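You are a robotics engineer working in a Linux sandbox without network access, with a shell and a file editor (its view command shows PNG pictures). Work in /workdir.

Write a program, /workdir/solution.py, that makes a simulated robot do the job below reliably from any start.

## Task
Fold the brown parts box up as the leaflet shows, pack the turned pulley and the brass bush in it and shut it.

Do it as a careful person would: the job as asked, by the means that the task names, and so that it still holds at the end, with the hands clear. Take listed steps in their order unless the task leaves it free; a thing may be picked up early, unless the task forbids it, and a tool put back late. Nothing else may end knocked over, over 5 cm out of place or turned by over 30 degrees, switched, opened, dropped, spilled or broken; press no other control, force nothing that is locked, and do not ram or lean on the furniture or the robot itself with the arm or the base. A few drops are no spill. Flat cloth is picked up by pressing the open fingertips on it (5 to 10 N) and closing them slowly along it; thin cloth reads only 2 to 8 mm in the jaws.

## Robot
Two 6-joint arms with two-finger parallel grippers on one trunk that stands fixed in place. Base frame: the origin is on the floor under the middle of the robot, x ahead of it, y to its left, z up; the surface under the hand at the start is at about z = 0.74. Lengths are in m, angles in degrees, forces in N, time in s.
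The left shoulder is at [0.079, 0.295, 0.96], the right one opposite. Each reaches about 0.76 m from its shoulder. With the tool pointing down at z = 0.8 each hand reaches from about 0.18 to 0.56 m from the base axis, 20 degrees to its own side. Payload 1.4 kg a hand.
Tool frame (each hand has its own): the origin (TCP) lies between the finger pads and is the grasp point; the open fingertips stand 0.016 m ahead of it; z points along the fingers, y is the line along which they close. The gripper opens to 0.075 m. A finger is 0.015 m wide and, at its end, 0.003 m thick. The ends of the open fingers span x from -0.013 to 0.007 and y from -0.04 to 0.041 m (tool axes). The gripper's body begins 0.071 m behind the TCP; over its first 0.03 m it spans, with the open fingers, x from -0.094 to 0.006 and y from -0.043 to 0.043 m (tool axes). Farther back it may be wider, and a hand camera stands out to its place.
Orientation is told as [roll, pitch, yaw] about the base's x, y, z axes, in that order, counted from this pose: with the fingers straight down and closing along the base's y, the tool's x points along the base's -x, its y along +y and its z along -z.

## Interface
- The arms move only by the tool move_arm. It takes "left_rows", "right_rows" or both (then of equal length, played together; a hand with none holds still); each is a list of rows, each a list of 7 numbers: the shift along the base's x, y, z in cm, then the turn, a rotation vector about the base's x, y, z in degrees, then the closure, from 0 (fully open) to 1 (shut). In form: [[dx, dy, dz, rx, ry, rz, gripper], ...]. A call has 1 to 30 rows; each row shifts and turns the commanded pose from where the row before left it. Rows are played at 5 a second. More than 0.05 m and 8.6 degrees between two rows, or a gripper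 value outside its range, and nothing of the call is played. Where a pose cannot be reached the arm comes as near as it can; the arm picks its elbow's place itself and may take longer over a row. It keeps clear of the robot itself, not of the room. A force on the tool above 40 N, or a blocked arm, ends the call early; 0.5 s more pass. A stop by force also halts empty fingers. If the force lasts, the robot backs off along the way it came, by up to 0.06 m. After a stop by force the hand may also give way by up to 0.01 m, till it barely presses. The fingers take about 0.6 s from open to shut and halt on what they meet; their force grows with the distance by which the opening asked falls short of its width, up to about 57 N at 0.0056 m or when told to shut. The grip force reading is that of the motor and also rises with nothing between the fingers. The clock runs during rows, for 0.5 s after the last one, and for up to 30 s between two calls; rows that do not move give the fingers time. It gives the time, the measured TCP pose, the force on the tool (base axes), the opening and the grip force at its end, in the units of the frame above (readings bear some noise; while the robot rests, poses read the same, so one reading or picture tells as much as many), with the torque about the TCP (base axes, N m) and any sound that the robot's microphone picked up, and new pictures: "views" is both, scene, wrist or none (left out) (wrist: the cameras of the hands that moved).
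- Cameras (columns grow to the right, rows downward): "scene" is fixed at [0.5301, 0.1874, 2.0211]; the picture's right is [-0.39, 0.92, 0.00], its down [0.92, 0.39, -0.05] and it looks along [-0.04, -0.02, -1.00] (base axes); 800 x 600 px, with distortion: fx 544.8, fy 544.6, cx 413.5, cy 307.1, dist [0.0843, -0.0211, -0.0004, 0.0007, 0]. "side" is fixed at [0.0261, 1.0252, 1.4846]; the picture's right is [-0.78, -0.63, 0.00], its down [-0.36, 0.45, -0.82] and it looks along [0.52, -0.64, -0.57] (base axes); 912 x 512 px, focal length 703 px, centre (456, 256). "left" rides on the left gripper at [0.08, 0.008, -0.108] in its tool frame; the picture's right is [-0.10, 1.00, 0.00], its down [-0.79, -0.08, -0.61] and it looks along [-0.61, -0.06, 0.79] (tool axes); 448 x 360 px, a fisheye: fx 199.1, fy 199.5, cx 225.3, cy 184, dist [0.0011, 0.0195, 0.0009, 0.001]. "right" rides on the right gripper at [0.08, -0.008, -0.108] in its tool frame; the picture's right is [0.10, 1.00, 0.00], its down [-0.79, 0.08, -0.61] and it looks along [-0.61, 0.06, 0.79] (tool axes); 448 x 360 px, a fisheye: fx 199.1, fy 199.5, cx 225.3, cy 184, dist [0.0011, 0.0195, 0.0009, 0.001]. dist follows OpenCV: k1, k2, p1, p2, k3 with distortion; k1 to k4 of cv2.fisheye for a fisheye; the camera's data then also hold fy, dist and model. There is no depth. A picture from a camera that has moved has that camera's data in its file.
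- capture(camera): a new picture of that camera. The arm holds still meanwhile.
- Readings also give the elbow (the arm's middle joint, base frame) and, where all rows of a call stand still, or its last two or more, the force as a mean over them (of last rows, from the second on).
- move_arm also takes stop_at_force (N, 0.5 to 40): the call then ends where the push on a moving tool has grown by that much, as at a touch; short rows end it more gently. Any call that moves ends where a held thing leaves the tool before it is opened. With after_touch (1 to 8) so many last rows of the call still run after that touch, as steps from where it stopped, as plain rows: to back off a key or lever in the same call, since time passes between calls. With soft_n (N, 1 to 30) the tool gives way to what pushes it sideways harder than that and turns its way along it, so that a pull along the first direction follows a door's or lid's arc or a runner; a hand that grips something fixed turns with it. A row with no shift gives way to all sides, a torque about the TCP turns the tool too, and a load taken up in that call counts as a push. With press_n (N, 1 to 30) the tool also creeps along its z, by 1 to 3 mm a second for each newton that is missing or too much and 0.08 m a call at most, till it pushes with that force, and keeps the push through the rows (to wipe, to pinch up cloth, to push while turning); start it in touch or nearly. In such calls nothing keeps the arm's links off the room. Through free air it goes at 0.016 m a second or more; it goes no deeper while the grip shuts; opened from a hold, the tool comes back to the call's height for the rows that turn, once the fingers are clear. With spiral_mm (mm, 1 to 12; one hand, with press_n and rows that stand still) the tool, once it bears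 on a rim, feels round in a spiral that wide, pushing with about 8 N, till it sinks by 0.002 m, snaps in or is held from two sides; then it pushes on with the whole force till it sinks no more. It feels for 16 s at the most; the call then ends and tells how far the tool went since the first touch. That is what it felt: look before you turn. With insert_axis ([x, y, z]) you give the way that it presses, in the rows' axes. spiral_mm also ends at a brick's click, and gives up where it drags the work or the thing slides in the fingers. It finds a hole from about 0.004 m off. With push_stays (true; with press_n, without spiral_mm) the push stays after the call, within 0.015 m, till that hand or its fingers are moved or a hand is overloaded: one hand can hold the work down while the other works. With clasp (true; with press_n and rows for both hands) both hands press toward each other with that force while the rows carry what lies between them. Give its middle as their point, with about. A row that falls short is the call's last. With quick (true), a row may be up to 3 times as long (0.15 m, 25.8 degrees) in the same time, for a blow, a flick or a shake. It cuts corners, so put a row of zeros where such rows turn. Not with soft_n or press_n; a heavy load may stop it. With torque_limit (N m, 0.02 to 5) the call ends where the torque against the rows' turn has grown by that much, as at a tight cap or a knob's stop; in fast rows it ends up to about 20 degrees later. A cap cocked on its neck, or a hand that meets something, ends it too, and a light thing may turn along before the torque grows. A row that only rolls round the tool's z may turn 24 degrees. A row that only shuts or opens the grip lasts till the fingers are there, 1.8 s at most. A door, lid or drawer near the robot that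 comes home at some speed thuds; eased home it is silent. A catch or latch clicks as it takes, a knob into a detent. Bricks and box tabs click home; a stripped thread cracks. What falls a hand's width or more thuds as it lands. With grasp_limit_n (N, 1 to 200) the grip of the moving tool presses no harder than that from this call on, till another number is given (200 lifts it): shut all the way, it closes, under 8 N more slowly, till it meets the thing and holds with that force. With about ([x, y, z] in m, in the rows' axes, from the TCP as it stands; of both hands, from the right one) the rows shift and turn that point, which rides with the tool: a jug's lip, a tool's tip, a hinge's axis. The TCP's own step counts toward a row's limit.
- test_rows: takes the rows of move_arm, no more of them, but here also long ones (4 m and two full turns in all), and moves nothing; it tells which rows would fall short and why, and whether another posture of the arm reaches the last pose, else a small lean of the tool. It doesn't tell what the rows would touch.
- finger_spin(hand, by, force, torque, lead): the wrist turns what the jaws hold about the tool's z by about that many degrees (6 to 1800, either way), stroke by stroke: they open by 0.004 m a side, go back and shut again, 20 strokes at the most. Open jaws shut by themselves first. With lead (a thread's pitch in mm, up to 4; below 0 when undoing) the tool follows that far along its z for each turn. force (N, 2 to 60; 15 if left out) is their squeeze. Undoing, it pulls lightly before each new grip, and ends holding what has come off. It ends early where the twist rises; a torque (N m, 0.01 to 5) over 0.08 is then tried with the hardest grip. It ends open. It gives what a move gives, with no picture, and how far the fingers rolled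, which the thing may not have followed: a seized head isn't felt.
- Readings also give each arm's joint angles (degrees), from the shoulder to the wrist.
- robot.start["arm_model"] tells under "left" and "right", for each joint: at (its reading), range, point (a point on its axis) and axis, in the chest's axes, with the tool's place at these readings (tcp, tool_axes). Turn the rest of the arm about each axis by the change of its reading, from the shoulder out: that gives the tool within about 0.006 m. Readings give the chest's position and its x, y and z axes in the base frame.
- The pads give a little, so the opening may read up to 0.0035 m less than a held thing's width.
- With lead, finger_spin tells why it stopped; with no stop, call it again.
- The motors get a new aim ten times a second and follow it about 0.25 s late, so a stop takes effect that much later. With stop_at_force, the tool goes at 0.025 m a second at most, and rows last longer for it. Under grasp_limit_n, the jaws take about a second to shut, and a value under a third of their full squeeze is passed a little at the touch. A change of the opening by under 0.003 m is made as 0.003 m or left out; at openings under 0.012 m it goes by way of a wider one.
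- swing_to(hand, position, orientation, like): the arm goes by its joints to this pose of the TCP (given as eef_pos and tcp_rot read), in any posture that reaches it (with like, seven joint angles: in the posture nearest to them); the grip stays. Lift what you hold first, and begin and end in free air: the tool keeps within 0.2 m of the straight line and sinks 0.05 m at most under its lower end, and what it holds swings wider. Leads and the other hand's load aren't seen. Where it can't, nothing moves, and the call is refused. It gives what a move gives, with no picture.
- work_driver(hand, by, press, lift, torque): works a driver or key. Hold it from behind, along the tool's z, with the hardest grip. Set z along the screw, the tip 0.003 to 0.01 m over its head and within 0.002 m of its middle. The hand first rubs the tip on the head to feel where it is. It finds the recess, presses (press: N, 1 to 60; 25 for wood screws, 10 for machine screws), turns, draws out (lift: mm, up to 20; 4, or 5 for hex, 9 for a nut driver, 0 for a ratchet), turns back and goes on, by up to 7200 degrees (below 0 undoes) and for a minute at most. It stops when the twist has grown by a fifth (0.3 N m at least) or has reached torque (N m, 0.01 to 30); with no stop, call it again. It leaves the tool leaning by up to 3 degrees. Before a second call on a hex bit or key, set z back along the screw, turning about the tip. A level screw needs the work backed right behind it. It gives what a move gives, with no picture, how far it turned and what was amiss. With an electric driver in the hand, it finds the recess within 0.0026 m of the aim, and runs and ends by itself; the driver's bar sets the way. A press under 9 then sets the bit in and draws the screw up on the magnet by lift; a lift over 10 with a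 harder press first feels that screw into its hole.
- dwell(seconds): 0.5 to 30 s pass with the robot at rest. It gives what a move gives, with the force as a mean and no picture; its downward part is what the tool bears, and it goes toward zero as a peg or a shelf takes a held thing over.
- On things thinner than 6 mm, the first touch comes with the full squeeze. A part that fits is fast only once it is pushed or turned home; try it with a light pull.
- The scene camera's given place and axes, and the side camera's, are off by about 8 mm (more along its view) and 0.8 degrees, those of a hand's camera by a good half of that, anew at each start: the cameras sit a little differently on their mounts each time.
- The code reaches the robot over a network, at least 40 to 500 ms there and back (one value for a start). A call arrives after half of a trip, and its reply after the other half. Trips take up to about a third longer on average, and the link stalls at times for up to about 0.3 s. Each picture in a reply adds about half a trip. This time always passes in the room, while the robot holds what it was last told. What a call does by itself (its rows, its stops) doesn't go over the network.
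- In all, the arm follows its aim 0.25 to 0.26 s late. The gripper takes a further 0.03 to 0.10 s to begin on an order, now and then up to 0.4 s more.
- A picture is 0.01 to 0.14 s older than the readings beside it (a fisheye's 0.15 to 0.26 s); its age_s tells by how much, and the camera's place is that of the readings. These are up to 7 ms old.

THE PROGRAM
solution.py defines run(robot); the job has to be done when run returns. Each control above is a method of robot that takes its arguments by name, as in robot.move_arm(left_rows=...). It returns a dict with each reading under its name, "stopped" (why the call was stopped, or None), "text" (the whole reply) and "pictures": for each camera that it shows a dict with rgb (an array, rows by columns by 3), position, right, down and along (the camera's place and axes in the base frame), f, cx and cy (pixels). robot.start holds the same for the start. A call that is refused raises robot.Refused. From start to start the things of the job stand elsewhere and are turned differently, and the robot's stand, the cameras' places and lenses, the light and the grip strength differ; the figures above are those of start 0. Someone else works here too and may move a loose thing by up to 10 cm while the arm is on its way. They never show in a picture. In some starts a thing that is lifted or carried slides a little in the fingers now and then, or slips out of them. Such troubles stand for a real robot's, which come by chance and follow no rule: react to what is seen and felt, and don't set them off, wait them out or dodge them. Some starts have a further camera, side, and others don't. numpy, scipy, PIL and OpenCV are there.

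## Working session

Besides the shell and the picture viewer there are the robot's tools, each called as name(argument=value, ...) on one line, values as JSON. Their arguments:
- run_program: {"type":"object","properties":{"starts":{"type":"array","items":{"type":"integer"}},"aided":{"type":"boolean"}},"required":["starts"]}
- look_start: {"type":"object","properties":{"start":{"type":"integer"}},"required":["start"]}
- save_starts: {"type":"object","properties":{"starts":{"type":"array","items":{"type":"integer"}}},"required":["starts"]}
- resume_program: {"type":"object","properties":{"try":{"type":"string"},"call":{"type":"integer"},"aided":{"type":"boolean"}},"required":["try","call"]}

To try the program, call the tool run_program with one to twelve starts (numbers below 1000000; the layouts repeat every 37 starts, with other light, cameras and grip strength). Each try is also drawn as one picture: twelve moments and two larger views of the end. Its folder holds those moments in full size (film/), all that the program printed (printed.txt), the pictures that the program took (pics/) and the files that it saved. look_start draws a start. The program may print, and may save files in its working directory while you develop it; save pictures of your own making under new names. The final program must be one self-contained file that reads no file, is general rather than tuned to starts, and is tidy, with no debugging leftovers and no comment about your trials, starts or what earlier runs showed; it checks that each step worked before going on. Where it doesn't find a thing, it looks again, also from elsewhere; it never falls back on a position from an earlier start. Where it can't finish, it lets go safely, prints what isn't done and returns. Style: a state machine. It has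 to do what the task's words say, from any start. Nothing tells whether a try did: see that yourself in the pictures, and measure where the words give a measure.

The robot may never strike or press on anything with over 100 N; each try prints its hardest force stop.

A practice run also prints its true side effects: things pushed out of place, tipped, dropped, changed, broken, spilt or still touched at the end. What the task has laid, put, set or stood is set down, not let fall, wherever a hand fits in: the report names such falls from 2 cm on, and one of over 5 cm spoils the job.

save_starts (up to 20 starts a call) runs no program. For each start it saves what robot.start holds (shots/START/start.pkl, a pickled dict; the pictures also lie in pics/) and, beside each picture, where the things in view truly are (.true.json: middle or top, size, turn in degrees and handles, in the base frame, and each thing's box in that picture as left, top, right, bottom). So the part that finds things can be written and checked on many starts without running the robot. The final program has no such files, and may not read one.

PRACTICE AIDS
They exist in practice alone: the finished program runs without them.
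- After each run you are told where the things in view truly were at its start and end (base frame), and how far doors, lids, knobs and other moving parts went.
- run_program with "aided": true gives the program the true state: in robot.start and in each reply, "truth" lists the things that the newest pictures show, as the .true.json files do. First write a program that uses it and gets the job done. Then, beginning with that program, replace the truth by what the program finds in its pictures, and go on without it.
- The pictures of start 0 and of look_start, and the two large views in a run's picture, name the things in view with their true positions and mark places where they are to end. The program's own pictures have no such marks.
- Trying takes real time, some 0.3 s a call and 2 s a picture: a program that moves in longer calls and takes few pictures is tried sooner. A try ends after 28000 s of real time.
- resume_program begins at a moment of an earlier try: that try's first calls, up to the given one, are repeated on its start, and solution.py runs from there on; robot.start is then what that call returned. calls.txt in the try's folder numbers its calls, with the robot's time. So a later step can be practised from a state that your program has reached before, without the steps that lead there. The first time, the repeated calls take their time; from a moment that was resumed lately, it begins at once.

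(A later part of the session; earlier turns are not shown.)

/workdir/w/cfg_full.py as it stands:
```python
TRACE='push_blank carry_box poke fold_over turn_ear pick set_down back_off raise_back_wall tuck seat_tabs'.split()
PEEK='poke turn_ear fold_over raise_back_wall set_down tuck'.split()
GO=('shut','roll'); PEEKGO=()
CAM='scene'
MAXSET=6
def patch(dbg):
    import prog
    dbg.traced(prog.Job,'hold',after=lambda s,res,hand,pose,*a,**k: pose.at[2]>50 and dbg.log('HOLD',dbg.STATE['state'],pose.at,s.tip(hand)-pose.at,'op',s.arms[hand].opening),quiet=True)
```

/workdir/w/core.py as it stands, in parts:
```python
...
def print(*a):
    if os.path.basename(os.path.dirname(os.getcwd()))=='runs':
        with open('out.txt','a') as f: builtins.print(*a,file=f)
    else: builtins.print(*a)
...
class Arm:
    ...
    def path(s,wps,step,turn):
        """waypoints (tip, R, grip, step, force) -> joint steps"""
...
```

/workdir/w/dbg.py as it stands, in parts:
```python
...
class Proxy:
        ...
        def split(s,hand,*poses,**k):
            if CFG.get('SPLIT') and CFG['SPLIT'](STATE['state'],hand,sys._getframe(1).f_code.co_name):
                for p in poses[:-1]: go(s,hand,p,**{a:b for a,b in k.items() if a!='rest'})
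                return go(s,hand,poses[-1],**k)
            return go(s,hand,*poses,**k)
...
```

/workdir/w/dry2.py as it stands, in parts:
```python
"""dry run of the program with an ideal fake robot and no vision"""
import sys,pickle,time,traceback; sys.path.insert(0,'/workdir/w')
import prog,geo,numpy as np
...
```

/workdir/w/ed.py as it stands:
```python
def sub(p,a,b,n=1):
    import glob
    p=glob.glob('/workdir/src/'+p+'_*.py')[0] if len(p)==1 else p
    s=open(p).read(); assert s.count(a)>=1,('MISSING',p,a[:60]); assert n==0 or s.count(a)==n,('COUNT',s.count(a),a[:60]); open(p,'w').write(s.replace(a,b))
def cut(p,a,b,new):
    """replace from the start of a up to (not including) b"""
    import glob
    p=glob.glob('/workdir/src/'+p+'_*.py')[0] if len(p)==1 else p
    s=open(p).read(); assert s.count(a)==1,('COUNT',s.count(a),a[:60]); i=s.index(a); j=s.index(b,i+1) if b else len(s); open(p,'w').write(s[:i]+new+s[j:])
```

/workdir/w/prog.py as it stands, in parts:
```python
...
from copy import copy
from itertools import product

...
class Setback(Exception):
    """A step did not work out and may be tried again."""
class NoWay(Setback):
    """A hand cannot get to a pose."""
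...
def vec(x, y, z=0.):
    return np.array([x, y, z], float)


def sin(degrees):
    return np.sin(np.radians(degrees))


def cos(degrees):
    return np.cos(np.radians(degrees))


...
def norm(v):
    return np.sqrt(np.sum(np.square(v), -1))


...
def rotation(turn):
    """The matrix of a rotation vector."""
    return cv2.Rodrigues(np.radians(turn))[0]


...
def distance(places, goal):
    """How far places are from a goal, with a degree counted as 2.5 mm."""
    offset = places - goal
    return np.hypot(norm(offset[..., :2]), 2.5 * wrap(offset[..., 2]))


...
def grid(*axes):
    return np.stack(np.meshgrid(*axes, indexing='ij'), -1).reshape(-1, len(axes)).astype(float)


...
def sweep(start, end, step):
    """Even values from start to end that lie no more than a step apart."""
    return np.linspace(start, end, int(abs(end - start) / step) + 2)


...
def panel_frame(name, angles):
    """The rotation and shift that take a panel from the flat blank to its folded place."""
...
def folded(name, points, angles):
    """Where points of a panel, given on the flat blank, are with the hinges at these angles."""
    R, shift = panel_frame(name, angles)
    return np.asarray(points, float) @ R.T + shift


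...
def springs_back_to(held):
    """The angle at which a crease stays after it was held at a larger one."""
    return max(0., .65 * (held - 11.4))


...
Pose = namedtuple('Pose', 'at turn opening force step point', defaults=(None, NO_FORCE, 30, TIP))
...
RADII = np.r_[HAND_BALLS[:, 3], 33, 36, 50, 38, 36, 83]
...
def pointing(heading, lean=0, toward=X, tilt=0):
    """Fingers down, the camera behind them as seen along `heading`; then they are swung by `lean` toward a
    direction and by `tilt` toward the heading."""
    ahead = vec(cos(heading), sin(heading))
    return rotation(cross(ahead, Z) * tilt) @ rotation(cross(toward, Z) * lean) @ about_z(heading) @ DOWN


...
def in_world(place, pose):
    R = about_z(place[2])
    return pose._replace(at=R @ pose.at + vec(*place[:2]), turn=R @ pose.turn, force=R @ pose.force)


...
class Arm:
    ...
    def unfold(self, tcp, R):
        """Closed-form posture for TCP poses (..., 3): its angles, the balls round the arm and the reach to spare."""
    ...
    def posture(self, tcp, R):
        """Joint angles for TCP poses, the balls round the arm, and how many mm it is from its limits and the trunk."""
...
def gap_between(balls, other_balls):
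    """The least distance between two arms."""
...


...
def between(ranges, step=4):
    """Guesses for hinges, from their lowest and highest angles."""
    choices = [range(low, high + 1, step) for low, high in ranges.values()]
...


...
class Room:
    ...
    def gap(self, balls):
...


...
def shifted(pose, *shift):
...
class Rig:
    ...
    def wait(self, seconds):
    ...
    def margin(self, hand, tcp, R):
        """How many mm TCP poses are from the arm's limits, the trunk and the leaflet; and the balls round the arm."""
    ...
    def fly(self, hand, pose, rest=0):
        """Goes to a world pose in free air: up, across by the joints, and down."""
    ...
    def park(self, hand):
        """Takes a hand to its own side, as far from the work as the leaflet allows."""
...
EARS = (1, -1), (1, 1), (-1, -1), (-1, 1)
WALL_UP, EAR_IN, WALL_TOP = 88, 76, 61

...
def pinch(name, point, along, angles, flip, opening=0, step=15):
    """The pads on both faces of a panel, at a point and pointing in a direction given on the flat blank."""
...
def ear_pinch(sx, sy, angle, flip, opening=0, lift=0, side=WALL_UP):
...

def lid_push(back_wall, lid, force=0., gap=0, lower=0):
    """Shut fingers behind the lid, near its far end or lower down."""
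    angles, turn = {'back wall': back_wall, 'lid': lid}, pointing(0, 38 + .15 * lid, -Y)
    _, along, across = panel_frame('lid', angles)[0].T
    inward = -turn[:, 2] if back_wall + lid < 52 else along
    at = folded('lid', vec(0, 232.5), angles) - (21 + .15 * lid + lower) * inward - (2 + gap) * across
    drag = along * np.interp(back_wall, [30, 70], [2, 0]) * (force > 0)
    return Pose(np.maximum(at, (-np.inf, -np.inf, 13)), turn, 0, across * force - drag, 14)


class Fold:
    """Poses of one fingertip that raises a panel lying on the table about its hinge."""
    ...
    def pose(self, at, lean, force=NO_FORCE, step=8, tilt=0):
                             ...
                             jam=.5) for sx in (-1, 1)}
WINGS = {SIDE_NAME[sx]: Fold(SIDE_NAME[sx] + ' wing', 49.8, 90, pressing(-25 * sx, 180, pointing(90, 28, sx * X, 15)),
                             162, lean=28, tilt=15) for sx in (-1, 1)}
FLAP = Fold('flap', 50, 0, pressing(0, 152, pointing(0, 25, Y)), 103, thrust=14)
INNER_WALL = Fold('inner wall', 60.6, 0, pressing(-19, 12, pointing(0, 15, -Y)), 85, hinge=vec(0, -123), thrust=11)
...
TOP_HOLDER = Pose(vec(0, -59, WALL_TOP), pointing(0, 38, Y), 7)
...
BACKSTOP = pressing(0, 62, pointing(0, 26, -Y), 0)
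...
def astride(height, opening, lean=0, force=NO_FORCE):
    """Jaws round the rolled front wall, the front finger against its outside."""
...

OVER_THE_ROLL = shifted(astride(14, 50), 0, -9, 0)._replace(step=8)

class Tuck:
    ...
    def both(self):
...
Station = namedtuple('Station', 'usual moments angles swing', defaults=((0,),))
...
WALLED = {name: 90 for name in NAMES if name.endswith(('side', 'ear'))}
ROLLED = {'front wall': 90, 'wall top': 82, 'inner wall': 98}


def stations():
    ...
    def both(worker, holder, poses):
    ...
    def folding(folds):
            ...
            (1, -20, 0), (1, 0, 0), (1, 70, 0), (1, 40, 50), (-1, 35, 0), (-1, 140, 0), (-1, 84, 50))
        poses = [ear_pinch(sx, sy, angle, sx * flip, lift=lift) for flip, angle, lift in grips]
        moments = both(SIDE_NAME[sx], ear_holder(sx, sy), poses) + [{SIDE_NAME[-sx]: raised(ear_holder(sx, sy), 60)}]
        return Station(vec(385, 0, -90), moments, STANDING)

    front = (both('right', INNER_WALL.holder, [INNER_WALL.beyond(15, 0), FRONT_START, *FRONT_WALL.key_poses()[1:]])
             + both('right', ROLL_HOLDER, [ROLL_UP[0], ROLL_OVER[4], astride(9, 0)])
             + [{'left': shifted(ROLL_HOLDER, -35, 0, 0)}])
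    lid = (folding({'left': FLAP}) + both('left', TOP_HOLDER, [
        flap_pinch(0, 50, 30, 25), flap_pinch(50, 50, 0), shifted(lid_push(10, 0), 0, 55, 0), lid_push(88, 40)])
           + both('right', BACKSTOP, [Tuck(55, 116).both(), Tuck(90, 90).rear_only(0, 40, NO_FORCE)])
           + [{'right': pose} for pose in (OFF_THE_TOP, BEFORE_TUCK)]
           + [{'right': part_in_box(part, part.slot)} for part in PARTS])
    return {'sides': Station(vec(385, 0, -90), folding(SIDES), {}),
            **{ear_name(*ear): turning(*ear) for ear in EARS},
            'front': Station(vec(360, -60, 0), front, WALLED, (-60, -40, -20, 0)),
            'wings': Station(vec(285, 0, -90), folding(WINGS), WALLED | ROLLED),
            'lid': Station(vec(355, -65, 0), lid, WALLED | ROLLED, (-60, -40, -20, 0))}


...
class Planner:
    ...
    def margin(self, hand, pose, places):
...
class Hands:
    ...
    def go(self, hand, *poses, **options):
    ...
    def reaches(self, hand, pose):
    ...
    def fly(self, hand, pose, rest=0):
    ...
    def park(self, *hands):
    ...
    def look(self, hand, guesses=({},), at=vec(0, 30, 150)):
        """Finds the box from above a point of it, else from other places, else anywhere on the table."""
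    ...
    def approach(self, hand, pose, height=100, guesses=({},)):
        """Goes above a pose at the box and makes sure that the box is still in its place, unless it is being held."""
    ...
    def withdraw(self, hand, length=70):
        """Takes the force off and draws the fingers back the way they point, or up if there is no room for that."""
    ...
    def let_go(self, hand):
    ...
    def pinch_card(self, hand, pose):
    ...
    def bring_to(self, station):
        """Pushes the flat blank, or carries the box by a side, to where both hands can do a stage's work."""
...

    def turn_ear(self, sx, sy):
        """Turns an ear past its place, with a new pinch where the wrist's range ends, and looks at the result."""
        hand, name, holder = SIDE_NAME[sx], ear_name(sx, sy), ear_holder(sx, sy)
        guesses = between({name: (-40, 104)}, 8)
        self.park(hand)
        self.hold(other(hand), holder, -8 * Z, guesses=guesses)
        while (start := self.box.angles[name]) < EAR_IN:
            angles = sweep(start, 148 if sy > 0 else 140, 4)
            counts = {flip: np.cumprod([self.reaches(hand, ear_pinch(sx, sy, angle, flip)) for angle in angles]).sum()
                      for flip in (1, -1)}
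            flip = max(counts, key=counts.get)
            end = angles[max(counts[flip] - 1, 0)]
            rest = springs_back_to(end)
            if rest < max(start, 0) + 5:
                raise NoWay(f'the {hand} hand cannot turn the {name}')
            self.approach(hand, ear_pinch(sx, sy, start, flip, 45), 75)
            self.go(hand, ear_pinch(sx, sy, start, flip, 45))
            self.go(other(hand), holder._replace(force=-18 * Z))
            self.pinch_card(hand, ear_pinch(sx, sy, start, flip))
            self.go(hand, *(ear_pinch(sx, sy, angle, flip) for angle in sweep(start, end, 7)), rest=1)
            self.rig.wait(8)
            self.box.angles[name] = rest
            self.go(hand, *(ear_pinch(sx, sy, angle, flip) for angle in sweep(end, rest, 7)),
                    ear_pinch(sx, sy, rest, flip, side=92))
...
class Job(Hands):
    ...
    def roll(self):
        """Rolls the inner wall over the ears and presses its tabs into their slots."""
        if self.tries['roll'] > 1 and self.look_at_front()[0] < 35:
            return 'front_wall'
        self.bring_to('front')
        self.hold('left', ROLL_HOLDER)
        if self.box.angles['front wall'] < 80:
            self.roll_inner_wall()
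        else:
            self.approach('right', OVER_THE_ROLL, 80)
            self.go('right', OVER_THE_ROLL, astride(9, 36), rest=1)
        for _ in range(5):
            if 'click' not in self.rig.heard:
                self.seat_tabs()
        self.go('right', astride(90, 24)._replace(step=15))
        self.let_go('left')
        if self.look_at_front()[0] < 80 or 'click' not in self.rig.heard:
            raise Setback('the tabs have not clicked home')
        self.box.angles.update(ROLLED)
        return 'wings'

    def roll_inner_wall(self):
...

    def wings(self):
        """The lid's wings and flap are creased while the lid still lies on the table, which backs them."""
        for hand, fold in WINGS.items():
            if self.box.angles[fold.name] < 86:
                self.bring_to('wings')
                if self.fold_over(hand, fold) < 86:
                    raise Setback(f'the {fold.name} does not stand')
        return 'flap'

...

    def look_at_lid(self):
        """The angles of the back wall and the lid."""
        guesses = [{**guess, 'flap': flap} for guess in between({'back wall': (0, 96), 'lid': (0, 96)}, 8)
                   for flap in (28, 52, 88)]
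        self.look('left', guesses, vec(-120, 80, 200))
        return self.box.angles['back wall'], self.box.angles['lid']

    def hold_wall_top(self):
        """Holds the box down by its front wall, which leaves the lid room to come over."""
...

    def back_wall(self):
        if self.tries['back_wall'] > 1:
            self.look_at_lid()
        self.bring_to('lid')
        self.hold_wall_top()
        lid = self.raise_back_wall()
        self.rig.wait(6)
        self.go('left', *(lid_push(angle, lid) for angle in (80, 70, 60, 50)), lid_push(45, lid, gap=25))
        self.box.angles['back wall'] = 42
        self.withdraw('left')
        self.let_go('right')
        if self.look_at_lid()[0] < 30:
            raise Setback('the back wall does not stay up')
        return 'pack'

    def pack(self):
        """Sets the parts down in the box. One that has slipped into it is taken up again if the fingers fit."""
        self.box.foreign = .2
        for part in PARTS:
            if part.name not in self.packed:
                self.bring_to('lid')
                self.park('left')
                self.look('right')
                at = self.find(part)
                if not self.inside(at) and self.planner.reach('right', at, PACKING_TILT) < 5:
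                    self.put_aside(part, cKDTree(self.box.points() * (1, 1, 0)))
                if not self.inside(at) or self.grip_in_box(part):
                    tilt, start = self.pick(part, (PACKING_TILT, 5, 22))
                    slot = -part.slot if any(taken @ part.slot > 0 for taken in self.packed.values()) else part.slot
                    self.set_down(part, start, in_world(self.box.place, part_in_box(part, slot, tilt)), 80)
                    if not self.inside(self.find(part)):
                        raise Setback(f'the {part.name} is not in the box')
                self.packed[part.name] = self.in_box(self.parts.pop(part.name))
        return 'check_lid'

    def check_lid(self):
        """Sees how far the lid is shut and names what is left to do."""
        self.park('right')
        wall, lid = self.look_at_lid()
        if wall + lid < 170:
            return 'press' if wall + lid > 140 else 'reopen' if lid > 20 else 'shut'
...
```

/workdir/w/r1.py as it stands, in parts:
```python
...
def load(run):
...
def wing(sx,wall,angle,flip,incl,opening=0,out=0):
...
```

```bash
cd /workdir && cat > w/r3.py <<'EOF'
from r1 import *
job,c=load('/workdir/runs/131_start3889')
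places=grid(np.arange(300,481,20),np.arange(-200,101,20),np.arange(-40,41,10))
P=job.planner
hold=Pose(vec(10,-58,35),pointing(0,15,Y),0)
def marg(poses,holder=TOP_HOLDER):
    mh,bh=P.margin('right',holder,places); out=[]
    for p in poses:
        m,b=P.margin('left',p,places); out.append(np.minimum(np.minimum(m,mh),gap_between(b,bh)-10))
    return np.min(out,0)
k0=np.argmin(distance(places,vec(360,-60,0)))
for W in 42,55:
 for i1 in 10,18,25:
  for i2 in 5,15,25:
    first=marg([wing(-1,40,0,-1,i1,out=40),wing(-1,40,0,-1,i1)]+[wing(-1,W,a,-1,i1) for a in (30,60,80,100)]+[wing(-1,40,57,-1,i1,out=40)])
    second=marg([wing(-1,40,57,1,i2,out=40),wing(-1,40,57,1,i2)]+[wing(-1,W,a,1,i2) for a in (80,110,140,162)]+[wing(-1,40,98,1,i2,out=40)])
    far=marg([wing(1,40,0,-1,i2,out=40),wing(1,40,0,-1,i2)]+[wing(1,W,a,-1,i2) for a in (30,60,80,110,140,162)]+[wing(1,40,98,-1,i2,out=40)])
    near=np.minimum(first,second); both=np.minimum(near,far); k=both.argmax(); n=near.argmax()
    print(W,i1,i2,'both',round(both[k]),places[k],'near',round(near[n]),places[n],'far',round(far.max()),places[far.argmax()],'| at lid',np.rint([first[k0],second[k0],far[k0]]))
EOF
python3 w/r3.py
```

```text
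42 10 5 both -41 [ 420. -100.    0.] near 25 [ 340. -140.  -20.] far 76 [ 380. -160.   20.] | at lid [-25.   9. -53.]
42 10 15 both -26 [320. -40.   0.] near 39 [420. -60. -10.] far 79 [ 380. -140.   20.] | at lid [-25.   7. -37.]
42 10 25 both -38 [340.   0.  10.] near 23 [440.   0.   0.] far 61 [ 380. -120.   20.] | at lid [-25.   2. -69.]
42 18 5 both -41 [ 420. -100.    0.] near 22 [ 480. -100.  -10.] far 76 [ 380. -160.   20.] | at lid [-29.   9. -53.]
42 18 15 both -26 [320. -40.   0.] near 35 [420. -60. -10.] far 79 [ 380. -140.   20.] | at lid [-29.   7. -37.]
42 18 25 both -42 [340.  20.  10.] near 15 [440.   0.   0.] far 61 [ 380. -120.   20.] | at lid [-29.   2. -69.]
42 25 5 both -41 [ 420. -100.    0.] near 19 [ 400. -160.  -20.] far 76 [ 380. -160.   20.] | at lid [-34.   9. -53.]
42 25 15 both -31 [340. -40.   0.] near 31 [440. -60. -10.] far 79 [ 380. -140.   20.] | at lid [-34.   7. -37.]
42 25 25 both -43 [340.  20.  10.] near 11 [460. -20.   0.] far 61 [ 380. -120.   20.] | at lid [-34.   2. -69.]
55 10 5 both -45 [ 340. -120.  -10.] near 8 [ 420. -160.  -20.] far 76 [ 380. -160.   20.] | at lid [-57.   9. -37.]
55 10 15 both -36 [320.   0.   0.] near 20 [440. -40. -10.] far 69 [ 360. -120.   20.] | at lid [-57.   7. -37.]
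55 10 25 both -46 [360. 100.  20.] near 19 [380. -20. -10.] far 58 [ 380. -100.   30.] | at lid [-57.   2. -69.]
55 18 5 both -47 [440. -80.   0.] near 6 [ 400. -140.  -20.] far 76 [ 380. -160.   20.] | at lid [-62.   9. -37.]
55 18 15 both -39 [320.   0.   0.] near 17 [ 380. -100.  -20.] far 69 [ 360. -120.   20.] | at lid [-62.   7. -37.]
55 18 25 both -54 [360. 100.  20.] near 13 [440.  40.   0.] far 58 [ 380. -100.   30.] | at lid [-62.   2. -69.]
55 25 5 both -49 [420. -60.   0.] near 2 [ 340. -200.  -30.] far 76 [ 380. -160.   20.] | at lid [-68.   9. -37.]
55 25 15 both -43 [340.   0.   0.] near 10 [480.  40.   0.] far 69 [ 360. -120.   20.] | at lid [-68.   7. -37.]
55 25 25 both -61 [300.  80.  10.] near 2 [400. -20. -10.] far 58 [ 380. -100.   30.] | at lid [-68.   2. -69.]
```

```bash
cd /workdir && cat > w/r4.py <<'EOF'
from r1 import *
job,c=load('/workdir/runs/131_start3889')
P=job.planner
def fp(wall,flap,incl,x=0,out=0):
    along=vec(sin(incl),-cos(incl)); return pinch('flap',(vec(x,263)-out*along)[:2],along,{'back wall':wall,'flap':flap},-1,0)
def marg(p,place,holder=TOP_HOLDER):
    mh,bh=P.margin('right',holder,place[None]); m,b=P.margin('left',p,place[None]); return int(m[0]),int(gap_between(b,bh)[0])
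for place in vec(355,-65,0),vec(380,-140,20),vec(420,-60,-10):
  for incl in -10,8,25:
    print(place,incl,'start',marg(fp(40,0,incl),place),marg(fp(40,0,incl,out=45),place))
    for wall in 15,25,40: print('    ',wall,[marg(fp(wall,f,incl),place) for f in (50,70,80,90,100,110)])
def lp(wall,edge=282.5):
    angles, turn = {'back wall': wall, 'lid': 0}, pointing(0, 38, -Y)
    _, along, across = panel_frame('lid', angles)[0].T
    inward = -turn[:, 2] if wall < 52 else along
    at = folded('lid', vec(0, edge), angles) - 21 * inward - 2 * across
    return Pose(np.maximum(at, (-np.inf, -np.inf, 13)), turn, 0)
for place in vec(355,-65,0),vec(355,-100,0),vec(380,-140,20):
    print(place,[marg(lp(w),place) for w in (5,20,40,60,80,90,100)],marg(shifted(lp(5),0,55,0),place))
    def tipped(p,t): R=rotation(X*t); e=vec(0,-63); return p._replace(at=R@(p.at-e)+e,turn=R@p.turn)
    print('  tip',[marg(lp(5),place,tipped(astride(35,0),t)) for t in (0,10,20)],[int(P.margin('right',tipped(astride(35,0),t),place[None])[0][0]) for t in (0,10,20)])
EOF
python3 w/r4.py
```

```text
[355. -65.   0.] -10 start (77, 261) (40, 294)
     15 [(110, 247), (91, 208), (75, 191), (55, 176), (31, 138), (1, 102)]
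     25 [(87, 219), (58, 181), (37, 165), (12, 135), (-18, 99), (-57, 64)]
     40 [(41, 173), (-5, 137), (-37, 112), (-83, 74), (-120, 40), (-138, 6)]
[355. -65.   0.] 8 start (87, 261) (91, 294)
     15 [(74, 247), (80, 208), (80, 191), (78, 166), (74, 122), (62, 82)]
     25 [(93, 219), (96, 181), (93, 165), (72, 125), (42, 82), (7, 45)]
     40 [(103, 173), (54, 137), (24, 108), (-9, 65), (-51, 25), (-111, -8)]
[355. -65.   0.] 25 start (48, 260) (54, 291)
     15 [(38, 246), (39, 209), (39, 192), (38, 167), (38, 122), (38, 78)]
     25 [(47, 218), (49, 183), (47, 164), (44, 127), (40, 82), (38, 40)]
     40 [(76, 173), (70, 139), (64, 112), (48, 67), (10, 23), (-33, -11)]
[ 380. -140.   20.] -10 start (74, 261) (99, 294)
     15 [(64, 247), (90, 208), (86, 186), (49, 149), (8, 113), (-39, 77)]
     25 [(103, 219), (67, 181), (29, 149), (-12, 114), (-68, 79), (-112, 44)]
     40 [(56, 173), (-28, 130), (-98, 94), (-115, 60), (-132, 26), (-149, -6)]
[ 380. -140.   20.] 8 start (46, 261) (56, 294)
     15 [(22, 247), (42, 208), (47, 182), (51, 143), (36, 106), (-9, 68)]
     25 [(60, 219), (72, 181), (58, 147), (16, 109), (-33, 74), (-105, 35)]
     40 [(88, 173), (2, 128), (-53, 97), (-107, 60), (-126, 25), (-144, -1)]
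[ 380. -140.   20.] 25 start (20, 260) (22, 291)
     15 [(-16, 246), (-4, 209), (0, 178), (4, 138), (10, 101), (14, 64)]
     25 [(18, 218), (24, 180), (24, 143), (23, 105), (-6, 69), (-61, 31)]
     40 [(62, 162), (26, 106), (-22, 70), (-99, 49), (-122, 23), (-141, -8)]
[420. -60. -10.] -10 start (-34, 261) (-76, 294)
     15 [(22, 247), (20, 208), (10, 191), (-10, 178), (-41, 152), (-52, 117)]
     25 [(9, 219), (-12, 181), (-43, 165), (-51, 150), (-62, 112), (-76, 78)]
     40 [(-46, 173), (-59, 137), (-70, 124), (-83, 85), (-99, 48), (-120, 19)]
[420. -60. -10.] 8 start (43, 261) (15, 294)
     15 [(89, 247), (95, 208), (87, 191), (77, 178), (63, 140), (47, 97)]
     25 [(91, 219), (77, 181), (66, 165), (52, 143), (36, 99), (7, 56)]
     40 [(63, 173), (38, 137), (16, 123), (-21, 80), (-64, 34), (-87, -3)]
[420. -60. -10.] 25 start (59, 260) (36, 291)
     15 [(105, 246), (139, 209), (143, 192), (140, 173), (137, 146), (121, 103)]
     25 [(139, 218), (145, 183), (138, 164), (125, 147), (109, 107), (91, 63)]
     40 [(134, 173), (107, 139), (92, 120), (75, 93), (57, 47), (27, 0)]
[355. -65.   0.] [(52, 302), (63, 287), (114, 257), (126, 209), (129, 149), (124, 118), (113, 86)] (24, 357)
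  tip [(52, 240), (52, 260), (52, 281)] [97, 97, 96]
[ 355. -100.    0.] [(86, 302), (86, 287), (114, 257), (137, 209), (126, 149), (112, 118), (98, 86)] (40, 357)
  tip [(86, 240), (86, 260), (86, 281)] [97, 97, 96]
[ 380. -140.   20.] [(-3, 302), (6, 287), (72, 257), (124, 209), (150, 149), (133, 118), (108, 86)] (-22, 357)
  tip [(-3, 240), (-3, 260), (-3, 281)] [121, 116, 107]
```

```bash
cd /workdir && cat > w/r5.py <<'EOF'
from r1 import *
job,c=load('/workdir/runs/131_start3889')
places=grid(np.arange(320,461,20),np.arange(-160,41,20),np.arange(-20,31,5))
P=job.planner
def marg(poses,holder=TOP_HOLDER):
    mh,bh=P.margin('right',holder,places); out=[]
    for p in poses:
        m,b=P.margin('left',p,places); out.append(np.minimum(np.minimum(m,mh),gap_between(b,bh)-10))
    return np.array(out)
k0=np.argmin(distance(places,vec(360,-60,0)))
for top in 60,75:
 for low in 40,30:
  for i in 8,15:
    W=lambda a: np.interp(a,[0,60,100,162],[40,low,low,top])
    first=marg([wing(-1,40,0,-1,i,out=40),wing(-1,40,0,-1,i)]+[wing(-1,W(a),a,-1,i) for a in (30,60,80,90)]+[wing(-1,40,51,-1,i,out=40)])
    second=marg([wing(-1,40,51,1,i,out=40),wing(-1,40,51,1,i)]+[wing(-1,W(a),a,1,i) for a in (80,110,140,162)]+[wing(-1,40,98,1,i,out=40)])
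    far=marg([wing(1,40,0,-1,i,out=40),wing(1,40,0,-1,i)]+[wing(1,W(a),a,-1,i) for a in (30,60,80,110,140,162)]+[wing(1,40,98,-1,i,out=40)])
    near=np.minimum(first.min(0),second.min(0)); both=np.minimum(near,far.min(0)); k=both.argmax(); n=near.argmax()
    print(top,low,i,'both',round(both[k]),places[k],'near',round(near[n]),places[n],'far',round(far.min(0).max()),places[far.min(0).argmax()])
    print('     at lid',*[np.rint(m[:,k0]).astype(int) for m in (first,second,far)])
    print('     at best',*[np.rint(m[:,k]).astype(int) for m in (first,second,far)])
EOF
python3 w/r5.py
```

```text
60 40 8 both -13 [400. -20.  10.] near 39 [460. -40.   0.] far 78 [ 360. -160.   20.]
     at lid [27  1 31 23 31  7 20] [25 -1 32 62 85 92 62] [ 27  38  47  78  92  92  37 -25  92]
     at best [ 27   1  32  29  13 -13  20] [ 24   1  39  74  83 102  66] [ -7  14  49  90 110 110  48 -13 105]
60 40 15 both -8 [340. -60.   0.] near 43 [440. -60.  -5.] far 83 [ 380. -140.   20.]
     at lid [16 -8 24 19 23  0 14] [18 -3 31 67 92 92 69] [-37   0  17  55  92  92  50 -12  92]
     at best [14 -8  4 -1 12 -6  1] [ 0 -3 11 51 73 73 57] [-7 24 36 73 73 73 55 -6 73]
60 30 8 both -5 [360. -60.   5.] near 47 [ 380. -160.  -15.] far 78 [ 360. -160.   20.]
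     at lid [27  1 31 23 30 35 20] [25 -1 31 56 78 92 62] [ 27  38  52  92  92  92  33 -25  92]
     at best [27  1 11  4 12 -5  0] [ 4 -1 13 40 59 89 50] [ 36  65  81  95 105 105  53  -5 105]
60 30 15 both -8 [340. -80.   0.] near 43 [440. -60.  -5.] far 83 [ 380. -140.   20.]
     at lid [16 -8 24 19 29 27 14] [18 -3 30 60 92 92 69] [-37   0  21  71  92  92  47 -12  92]
     at best [11 -8  4 -1  9  1  1] [ 0 -3 10 42 73 73 57] [ 2 24 40 73 73 73 60  1 73]
75 40 8 both -1 [340. -60.   0.] near 39 [460. -40.   0.] far 71 [ 340. -160.   25.]
     at lid [27  1 31 23 31  7 20] [25 -1 32 65 92 71 62] [27 38 47 78 92 92 48 -7 92]
     at best [27  1 11  3 11  1  1] [ 5 -1 12 48 73 71 49] [46 58 67 73 73 73 53 -1 73]
75 40 15 both -8 [340. -60.   0.] near 22 [420. -20.  -5.] far 62 [ 340. -160.   25.]
     at lid [16 -8 24 19 23  0 14] [18 -3 31 70 82 60 69] [-37   0  17  55  92  92  59   2  92]
     at best [14 -8  4 -1 12 -6  1] [ 0 -3 11 54 73 62 57] [-7 24 36 73 73 73 64  8 73]
75 30 8 both 0 [400. -60.   5.] near 39 [420. -80.  -5.] far 71 [ 340. -160.   25.]
     at lid [27  1 31 23 30 35 20] [25 -1 31 58 92 71 62] [27 38 52 92 92 92 44 -7 92]
     at best [27  1 45 44 28  3 39] [ 30  13  53  81 108  71  80] [ 21  31  44  77  99 116  53   0 113]
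75 30 15 both -8 [340. -80.   0.] near 22 [420. -20.  -5.] far 62 [ 340. -160.   25.]
     at lid [16 -8 24 19 29 27 14] [18 -3 30 62 92 60 69] [-37   0  21  71  92  92  55   2  92]
     at best [11 -8  4 -1  9  1  1] [ 0 -3 10 44 73 62 57] [ 2 24 40 73 73 73 68 14 73]
```

```bash
cd /workdir && cat > w/r6.py <<'EOF'
from r1 import *
job,c=load('/workdir/runs/131_start3889'); a=job.arms['left']; b=job.arms['right']
for place in vec(360,-60,0),vec(400,-60,5):
  for p in wing(-1,40,0,-1,8),wing(-1,40,51,1,8),wing(1,60,162,-1,8),wing(1,40,0,-1,15,out=40):
    p=in_world(place,p); h=in_world(place,TOP_HOLDER)
    j,balls,m=a.posture(p.at-p.turn@p.point,p.turn); bh=b.posture(h.at-h.turn@h.point,h.turn)[1]
    G=norm(balls[:,None]-bh)-RADII[:,None]-RADII
    print(np.rint(p.at),np.rint(j),round(m),'spare',round(a.unfold(p.at-p.turn@p.point,p.turn)[2]),'leaf',job.room.gap(balls).round(),'gap',G.min().round(),np.unravel_index(G.argmin(),G.shape), 'minz',(balls[:,2]-RADII).min().round())
EOF
python3 w/r6.py
```

```text
[241. 103.  87.] [ 15.   3. 158. -10.  48.  32.] 1 spare 357 leaf 247.0 gap 233.0 (np.int64(8), np.int64(3)) minz 75.0
[253.  87. 106.] [ 36. -16. 158.   3.  62. -79.] -1 spare 355 leaf 268.0 gap 206.0 (np.int64(7), np.int64(3)) minz 105.0
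[417.  59. 121.] [  30.   16.  117.   24.   73. -124.] -25 spare 195 leaf 240.0 gap 131.0 (np.int64(5), np.int64(3)) minz 122.0
[489. 133. 112.] [ 4. 81. 17. 98. 43. -9.] -37 spare -10 leaf 61.0 gap 252.0 (np.int64(0), np.int64(7)) minz 90.0
[267.  92.  87.] [ 17.   6. 156. -17.  51.  40.] 1 spare 348 leaf 245.0 gap 233.0 (np.int64(8), np.int64(3)) minz 75.0
[280.  77. 106.] [ 36. -10. 154.  -2.  65. -74.] 13 spare 339 leaf 257.0 gap 206.0 (np.int64(7), np.int64(3)) minz 105.0
[446.  64. 121.] [  28.   20.  112.   24.   74. -121.] -15 spare 177 leaf 226.0 gap 131.0 (np.int64(5), np.int64(3)) minz 122.0
[512. 143. 112.] [ 2. 81. 17. 95. 42. -5.] -27 spare -16 leaf 41.0 gap 252.0 (np.int64(0), np.int64(7)) minz 90.0
```

```bash
cd /workdir && cat w/ed.py && cat > /tmp/e1.py <<'EOF'
import sys; sys.path.insert(0,'/workdir/w'); from ed import *
sub('f','''def lid_push(back_wall, lid, force=0., gap=0, lower=0):
    """Shut fingers behind the lid, near its far end or lower down."""
''','''class Turn:
    """Poses of a pinch that turns a wing or the flap of the raised lid. On the way it takes the back wall from the
    angle where it rests to one that suits the wrist."""

    def __init__(self, name, point, slant, end, enough, last_wall):
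        self.name, self.point, self.along = name, point, vec(sin(slant), -cos(slant))
        self.end, self.enough, self.last_wall = end, enough, last_wall

    def grip(self, wall, angle, flip, opening=0, out=0):
        angles = {'back wall': np.interp(angle, [.6 * self.end, self.end], [wall, self.last_wall]), self.name: angle}
        return pinch(self.name, (self.point - out * self.along)[:2], self.along, angles, flip, opening, 12)

    def key_poses(self, *pinches):
        return [self.grip(WALL_AT_REST, angle, flip, out=out) for flip, start, end in pinches for angle, out in (
            (start, 45), (start, 0), ((start + end) / 2, 0), (end, 0), (springs_back_to(end), 45))]


LEFT_WING = Turn('left wing', vec(-119, 194), 12, 162, 86, 62)
RIGHT_WING = Turn('right wing', vec(119, 194), -12, 162, 86, 62)
LID_FLAP = Turn('flap', vec(0, 263), 14, 103, 40, 25)


def lid_push(back_wall, lid, force=0., gap=0, lower=0, edge=232.5):
    """Shut fingers behind the lid, near its far edge or lower down."""
''')
sub('f',"at = folded('lid', vec(0, 232.5), angles) - (21","at = folded('lid', vec(0, edge), angles) - (21")
sub('f',"WALL_UP, EAR_IN, WALL_TOP = 88, 76, 61","WALL_UP, WALL_AT_REST, EAR_IN, WALL_TOP, FLAP_EDGE = 88, 40, 76, 61, 282.5")
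cut('f',"WINGS = {SIDE","FLAP = Fold('flap'","")
sub('f','''OVER_THE_ROLL =''','''def tipped(pose, angle):
    """A pose that goes along as the box is tipped forward about its front edge."""
    R, edge = rotation(X * angle), -63 * Y
    return pose._replace(at=R @ (pose.at - edge) + edge, turn=R @ pose.turn)


OVER_THE_ROLL =''')
sub('g','''    lid = (folding({'left': FLAP}) + both('left', TOP_HOLDER, [
''','''    lid = (folding({'left': FLAP}) + both('left', TOP_HOLDER, LID_FLAP.key_poses((-1, 0, LID_FLAP.end)) + [
''')
sub('g','''           + both('right', BACKSTOP,''','''           + both('left', astride(35, 0), [shifted(lid_push(0, 0, edge=FLAP_EDGE), 0, 30, 0)])
           + both('right', BACKSTOP,''')
sub('g','''            'wings': Station(vec(285, 0, -90), folding(WINGS), WALLED | ROLLED),
''','''            'right wing': Station(vec(365, -110, 15), both('left', TOP_HOLDER, right_wing), LID_RAISED),
            'left wing': Station(vec(420, -65, -8), both('left', TOP_HOLDER, left_wing), LID_RAISED),
''')
sub('g','''    return {'sides': Station''','''    right_wing = RIGHT_WING.key_poses((-1, 0, RIGHT_WING.end))
    left_wing = LEFT_WING.key_poses((-1, 0, 95), (1, 50, LEFT_WING.end))
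    return {'sides': Station''')
sub('g',"'inner wall': 98}\n","'inner wall': 98}\nLID_RAISED = WALLED | ROLLED | {'back wall': WALL_AT_REST}\n")
cut('h',"            angles = sweep(start, 148 if","            self.approach(hand, ear_pinch(sx, sy, start","""            flip, end, rest = self.best_pinch(hand, name, partial(ear_pinch, sx, sy), 148 if sy > 0 else 140)
""")
sub('h','''    def turn_ear(self, sx, sy):''','''    def best_pinch(self, hand, name, grip, end):
        """The way round to pinch a panel in which the wrist turns it farthest, how far, and where it will rest."""
        angles = sweep(self.box.angles[name], end, 4)
        counts = {flip: np.cumprod([self.reaches(hand, grip(angle, flip)) for angle in angles]).sum()
                  for flip in (1, -1)}
        flip = max(counts, key=counts.get)
        end = angles[max(counts[flip] - 1, 0)]
        if springs_back_to(end) < max(angles[0], 0) + 5:
            raise NoWay(f'the {hand} hand cannot turn the {name}')
        return flip, end, springs_back_to(end)

    def turn_ear(self, sx, sy):''')
sub('a',"from itertools import product","from functools import partial\nfrom itertools import product")
sub('j',"""        self.box.angles.update(ROLLED)
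        return 'wings'
""","""        self.box.angles.update(ROLLED)
        return 'back_wall'
""")
cut('j',"    def wings(self):","    def look_at_lid(self):",'''    def back_wall(self):
        """Tips the box forward by its front wall to get the left fingers under the lid, and pushes that up."""
        wall = self.look_at_lid()[0] if self.tries['back_wall'] > 1 else 0
        push, grip = partial(lid_push, lid=0, edge=FLAP_EDGE), astride(35, 0)
        self.bring_to('lid')
        self.park('left')
        self.approach('right', astride(35, 30), 70)
        self.go('right', astride(35, 30), rest=1)
        self.go('right', grip, rest=3)
        if not 5 < self.arms['right'].opening < 14:
            raise Setback('the jaws have missed the front wall')
        entry = push(wall - 8, gap=5)
        self.fly('left', in_world(self.box.place, shifted(entry, 0, 40, 60)))
        self.go('left', shifted(entry, 0, 35, 0), rest=1)
        self.go('right', *(tipped(grip, angle) for angle in (6, 12, 18)), rest=2)
        self.go('left', entry, rest=1)
        self.go('right', *(tipped(grip, angle) for angle in (12, 6, 0)), grip._replace(force=-12 * Z))
        self.go('left', *(push(angle, force=.6) for angle in sweep(max(wall, 8), WALL_UP + 4, 8)), rest=1)
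        self.rig.wait(8)
        self.go('left', *(push(angle) for angle in (80, 70, 60, 50)), push(45, gap=25))
        self.box.angles['back wall'] = WALL_AT_REST
        self.withdraw('left')
        self.go('right', grip, rest=1)
        self.go('right', astride(35, 24), rest=2)
        self.let_go('right')
        if self.look_at_lid()[0] < 30:
            raise Setback('the back wall does not stay up')
        return 'wings'

    def wings(self):
        for wing in RIGHT_WING, LEFT_WING:
            if self.box.angles[wing.name] < wing.enough:
                self.bring_to(wing.name)
                self.turn_in(wing)
        return 'flap'

    def flap(self):
        self.bring_to('lid')
        self.turn_in(LID_FLAP)
        return 'pack'

    def turn_in(self, turn):
        """Turns a wing or the flap past its place, with a new pinch where the wrist's range ends."""
        name, angles = turn.name, self.box.angles
        self.hold_wall_top()
        while (start := self.box.angles[name]) < turn.enough:
            grip = partial(turn.grip, self.box.angles['back wall'] + .55 * self.box.angles['lid'])
            flip, end, rest = self.best_pinch('left', name, grip, turn.end)
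            self.approach('left', grip(start, flip, 55, 45), 40)
            self.go('left', grip(start, flip, 55, 45), grip(start, flip, 55))
            self.pinch_card('left', grip(start, flip))
            self.go('left', *(grip(angle, flip) for angle in sweep(start, end, 7)), rest=1)
            self.rig.wait(8)
            self.box.angles[name] = rest
            self.go('left', *(grip(angle, flip) for angle in sweep(end, rest, 7)))
            self.go('left', grip(rest, flip, 30), rest=1)
            self.go('left', grip(rest, flip, 30, 45))
        self.let_go('right')
        self.look('left', between({name: (0, 112), 'back wall': (24, 48)}, 8), vec(-60, 110, 200))
        if self.box.angles[name] < turn.enough:
            raise Setback(f'the {name} has sprung back')

''')
sub('j',"for flap in (28, 52, 88)]","for flap in (0, 28, 52, 88)]")
cut('j',"    def back_wall(self):\n        if self.tries['back_wall'] > 1:\n            self.look_at_lid()","    def pack(self):","")
EOF
python3 /tmp/e1.py && ./build && python3 -c "
import sys; sys.path.insert(0,'w'); import prog" && sed -n 70,120p w/dry2.py; grep -n "=====" runs/131_start3889/out.txt; cat w/cfg_full.py >/dev/null
```

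```text
def sub(p,a,b,n=1):
    import glob
    p=glob.glob('/workdir/src/'+p+'_*.py')[0] if len(p)==1 else p
    s=open(p).read(); assert s.count(a)>=1,('MISSING',p,a[:60]); assert n==0 or s.count(a)==n,('COUNT',s.count(a),a[:60]); open(p,'w').write(s.replace(a,b))
def cut(p,a,b,new):
    """replace from the start of a up to (not including) b"""
    import glob
    p=glob.glob('/workdir/src/'+p+'_*.py')[0] if len(p)==1 else p
    s=open(p).read(); assert s.count(a)==1,('COUNT',s.count(a),a[:60]); i=s.index(a); j=s.index(b,i+1) if b else len(s); open(p,'w').write(s[:i]+new+s[j:])
        def w(*a,f=getattr(job,n),n=n): cnt[n]+=1; f(*a); verbose and print(n,np.rint(job.box.place))
        setattr(job,n,w)
    import json; LF=json.load(open('/workdir/w/leaflets.json')).get(str(i)); worst=[999,None]
    pc=Planner.carry
    def carry(s,place,goal,angles):
        res=pc(s,place,goal,angles)
        if LF:
            P=abs((placed(res[3],card_points(angles,10))-vec(*LF[:2]))@about_z(LF[2]))[...,:2]-(210,96.5)
            g=(norm(np.maximum(P,0))+np.minimum(P.max(-1),0)).min()
            if g<worst[0]: worst[:]=round(g),np.rint(goal)
        return res
    Planner.carry=carry
    en=job.enter
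    def enter(state):
        if verbose: print(state,round(r.t),r.n,r.mingap); r.mingap=(999,'')
        try: return en(state)
        except Setback as e:
            info.append('SETBACK %s %s @%s'%(state,e,' '.join('%s:%d'%(f.name,f.lineno) for f in traceback.extract_tb(e.__traceback__) if 'prog' in f.filename))); return 'done'
    job.enter=enter; t=time.time()
    import io,contextlib
    with contextlib.redirect_stdout(sys.stdout if verbose else io.StringIO()): job.run()
    Planner.carry=pc
    if worst[0]<40: print(i,'LEAFLET',*worst,'carries',cnt['carry_box'],flush=True)
    bad=[x.replace('enter:','').replace('SETBACK ','') for x in info if 'SETBACK' in x]
    if r.low: print(i,'LOW',*['%s %s %s %d;'%(*k,v) for k,v in r.low.items()],flush=True)
    if verbose or bad or r.mingap[0]<10 or cnt['push_blank']>6: print(i,np.rint(true),*cnt.values(),'t%d'%r.t,r.mingap if r.mingap[0]<10 else '',*(info if verbose else bad),flush=True)
    if verbose and job.planner: print({k:(np.rint(v),job.planner.shortfall(k,v[None])) for k,v in job.planner.places.items()})
    return job
if __name__=='__main__':
    ids=[int(a) for a in sys.argv[1:] if a.isdigit()]
    reals=[a.split('_') for a in sys.argv[1:] if '_' in a]
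    for r_,s in reals: main(int(s)%37,'v' in sys.argv,'/workdir/runs/%03d_start%s'%(int(r_),s))
    for i in ids or (() if reals else range(37)): main(i,'v' in sys.argv)
1:   0    0.0 ===== survey
8:  11   17.1 ===== calibrate
17:  29   68.3 ===== clear
35:  62  126.7 ===== place
55: 108  225.0 ===== sides
70: 164  354.9 ===== ears
96: 288  663.6 ===== front_wall
106: 325  763.9 ===== roll
149: 372  842.6 ===== wings
169: 448 1013.0 ===== flap
180: 484 1097.9 ===== back_wall
187: 509 1166.6 ===== pack
204: 559 1245.6 ===== check_lid
206: 562 1252.1 ===== shut
233: 594 1320.6 ===== check_lid
```

```bash
cd /workdir && cat > w/cfg.py <<'EOF'
TRACE='carry_box turn_in'.split()
PEEK=['turn_in']
GO=('back_wall','wings','flap'); PEEKGO=GO
CAM='side'
MAXSET=0
RESUME='/workdir/runs/131_start3889/s_372.pkl'; STATE='back_wall'; STOP='pack'
EOF
./build; ls runs/131_start3889/pics | head -5
```

```text
000_left.json
000_left.png
000_right.json
000_right.png
000_scene.json
```

resume_program(try="131_start3889", call=372, aided=true)

```text
start 3889: the program ran to its end; ended at 988 s after 69 calls; force stops 0; side effects: none; picture: runs/135_start3889/film.png
truly, at the start (base frame, m): brown parts box middle [0.409, 0.167, 0.741], turned -130.0 degrees; turned pulley middle [0.367, -0.119, 0.748], turned -57.0 degrees; brown parts box inside top [0.41, 0.166, 0.743], turned -130.0 degrees; brass bush middle [0.269, -0.033, 0.749], turned -6.0 degrees; brown parts box right front ear middle [0.265, 0.13, 0.741], turned to -0.0 degrees (shut 90.0, open 0.0); brown parts box front wall middle [0.339, 0.225, 0.741], turned to -0.0 degrees (shut 90.0, open 0.0); brown parts box wall top middle [0.314, 0.246, 0.741], turned to -0.0 degrees (shut 90.0, open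 0.0); brown parts box inner wall middle [0.29, 0.266, 0.741], turned to -0.0 degrees (shut 90.0, open 0.0); brown parts box right side middle [0.332, 0.074, 0.741], turned to -0.0 degrees (shut 90.0, open 0.0); brown parts box right back ear middle [0.399, 0.018, 0.741], turned to 0.0 degrees (shut 90.0, open 0.0); brown parts box right lid wing middle [0.478, -0.03, 0.741], turned to 0.0 degrees (shut 90.0, open 0.0); brown parts box left front ear middle [0.419, 0.316, 0.741], turned to -0.0 degrees (shut 90.0, open 0.0); brown parts box back wall middle [0.479, 0.109, 0.741], turned to -0.0 degrees (shut 90.0, open 0.0); brown parts box left side middle [0.486, 0.26, 0.741], turned to -0.0 degrees (shut 90.0, open 0.0); brown parts box left back ear middle [0.553, 0.204, 0.741], turned to 0.0 degrees (shut 90.0, open 0.0); brown parts box lid middle [0.545, 0.054, 0.741], turned to -0.0 degrees (shut 90.0, open 0.0)
truly, at the end (base frame, m): brown parts box middle [0.371, -0.101, 0.741], turned 15.0 degrees; turned pulley middle [0.551, -0.233, 0.748], turned -81.0 degrees; brown parts box inside top [0.371, -0.099, 0.743], turned 15.0 degrees; brass bush middle [0.336, -0.356, 0.749], turned -72.0 degrees; brown parts box lid flap middle [0.315, 0.106, 0.864], turned to -6.8 degrees (shut 90.0, open 0.0); brown parts box left lid wing middle [0.227, 0.018, 0.816], turned to 0.2 degrees (shut 90.0, open 0.0); brown parts box lid middle [0.332, 0.044, 0.815], turned to 0.4 degrees (shut 90.0, open 0.0); brown parts box left back ear middle [0.295, -0.06, 0.771], turned to 87.3 degrees (shut 90.0, open 0.0); brown parts box right lid wing middle [0.418, 0.056, 0.832], turned to 93.0 degrees (shut 90.0, open 0.0); brown parts box back wall middle [0.349, -0.02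, 0.76], turned to 39.4 degrees (shut 90.0, open 0.0); brown parts box left side middle [0.282, -0.125, 0.771], turned to 88.8 degrees (shut 90.0, open 0.0); brown parts box right back ear middle [0.416, -0.027, 0.771], turned to 87.2 degrees (shut 90.0, open 0.0); brown parts box wall top middle [0.387, -0.157, 0.8], turned to 80.2 degrees (shut 90.0, open 0.0); brown parts box left front ear middle [0.326, -0.174, 0.771], turned to 89.6 degrees (shut 90.0, open 0.0); brown parts box inner wall middle [0.386, -0.154, 0.772], turned to 99.0 degrees (shut 90.0, open 0.0); brown parts box front wall middle [0.387, -0.161, 0.771], turned to 89.6 degrees (shut 90.0, open 0.0)
truly, parts that move: brown parts box right front ear turns from 90 (shut) to 0 (open) degrees: -0 at the start, -29.8 to 140 on the way, 89.6 at the end; brown parts box front wall turns from 90 (shut) to 0 (open) degrees: -0 at the start, -0.1 to 90.4 on the way, 89.6 at the end; brown parts box wall top turns from 90 (shut) to 0 (open) degrees: -0 at the start, -0 to 97.3 on the way, 80.2 at the end; brown parts box inner wall turns from 90 (shut) to 0 (open) degrees: -0 at the start, -0 to 106.4 on the way, 99 at the end; brown parts box right side turns from 90 (shut) to 0 (open) degrees: -0 at the start, -0 to 147.5 on the way, 89.7 at the end; brown parts box right back ear turns from 90 (shut) to 0 (open) degrees: 0 at the start, -29.7 to 147.2 on the way, 87.2 at the end; brown parts box right lid wing turns from 90 (shut) to 0 (open) degrees: 0 at the start, -0.5 to 156.2 on the way, 93 at the end; brown parts box left front ear turns from 90 (shut) to 0 (open) degrees: -0 at the start, -28.8 to 140.5 on the way, 89.6 at the end
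The box is folded, packed and shut.
```

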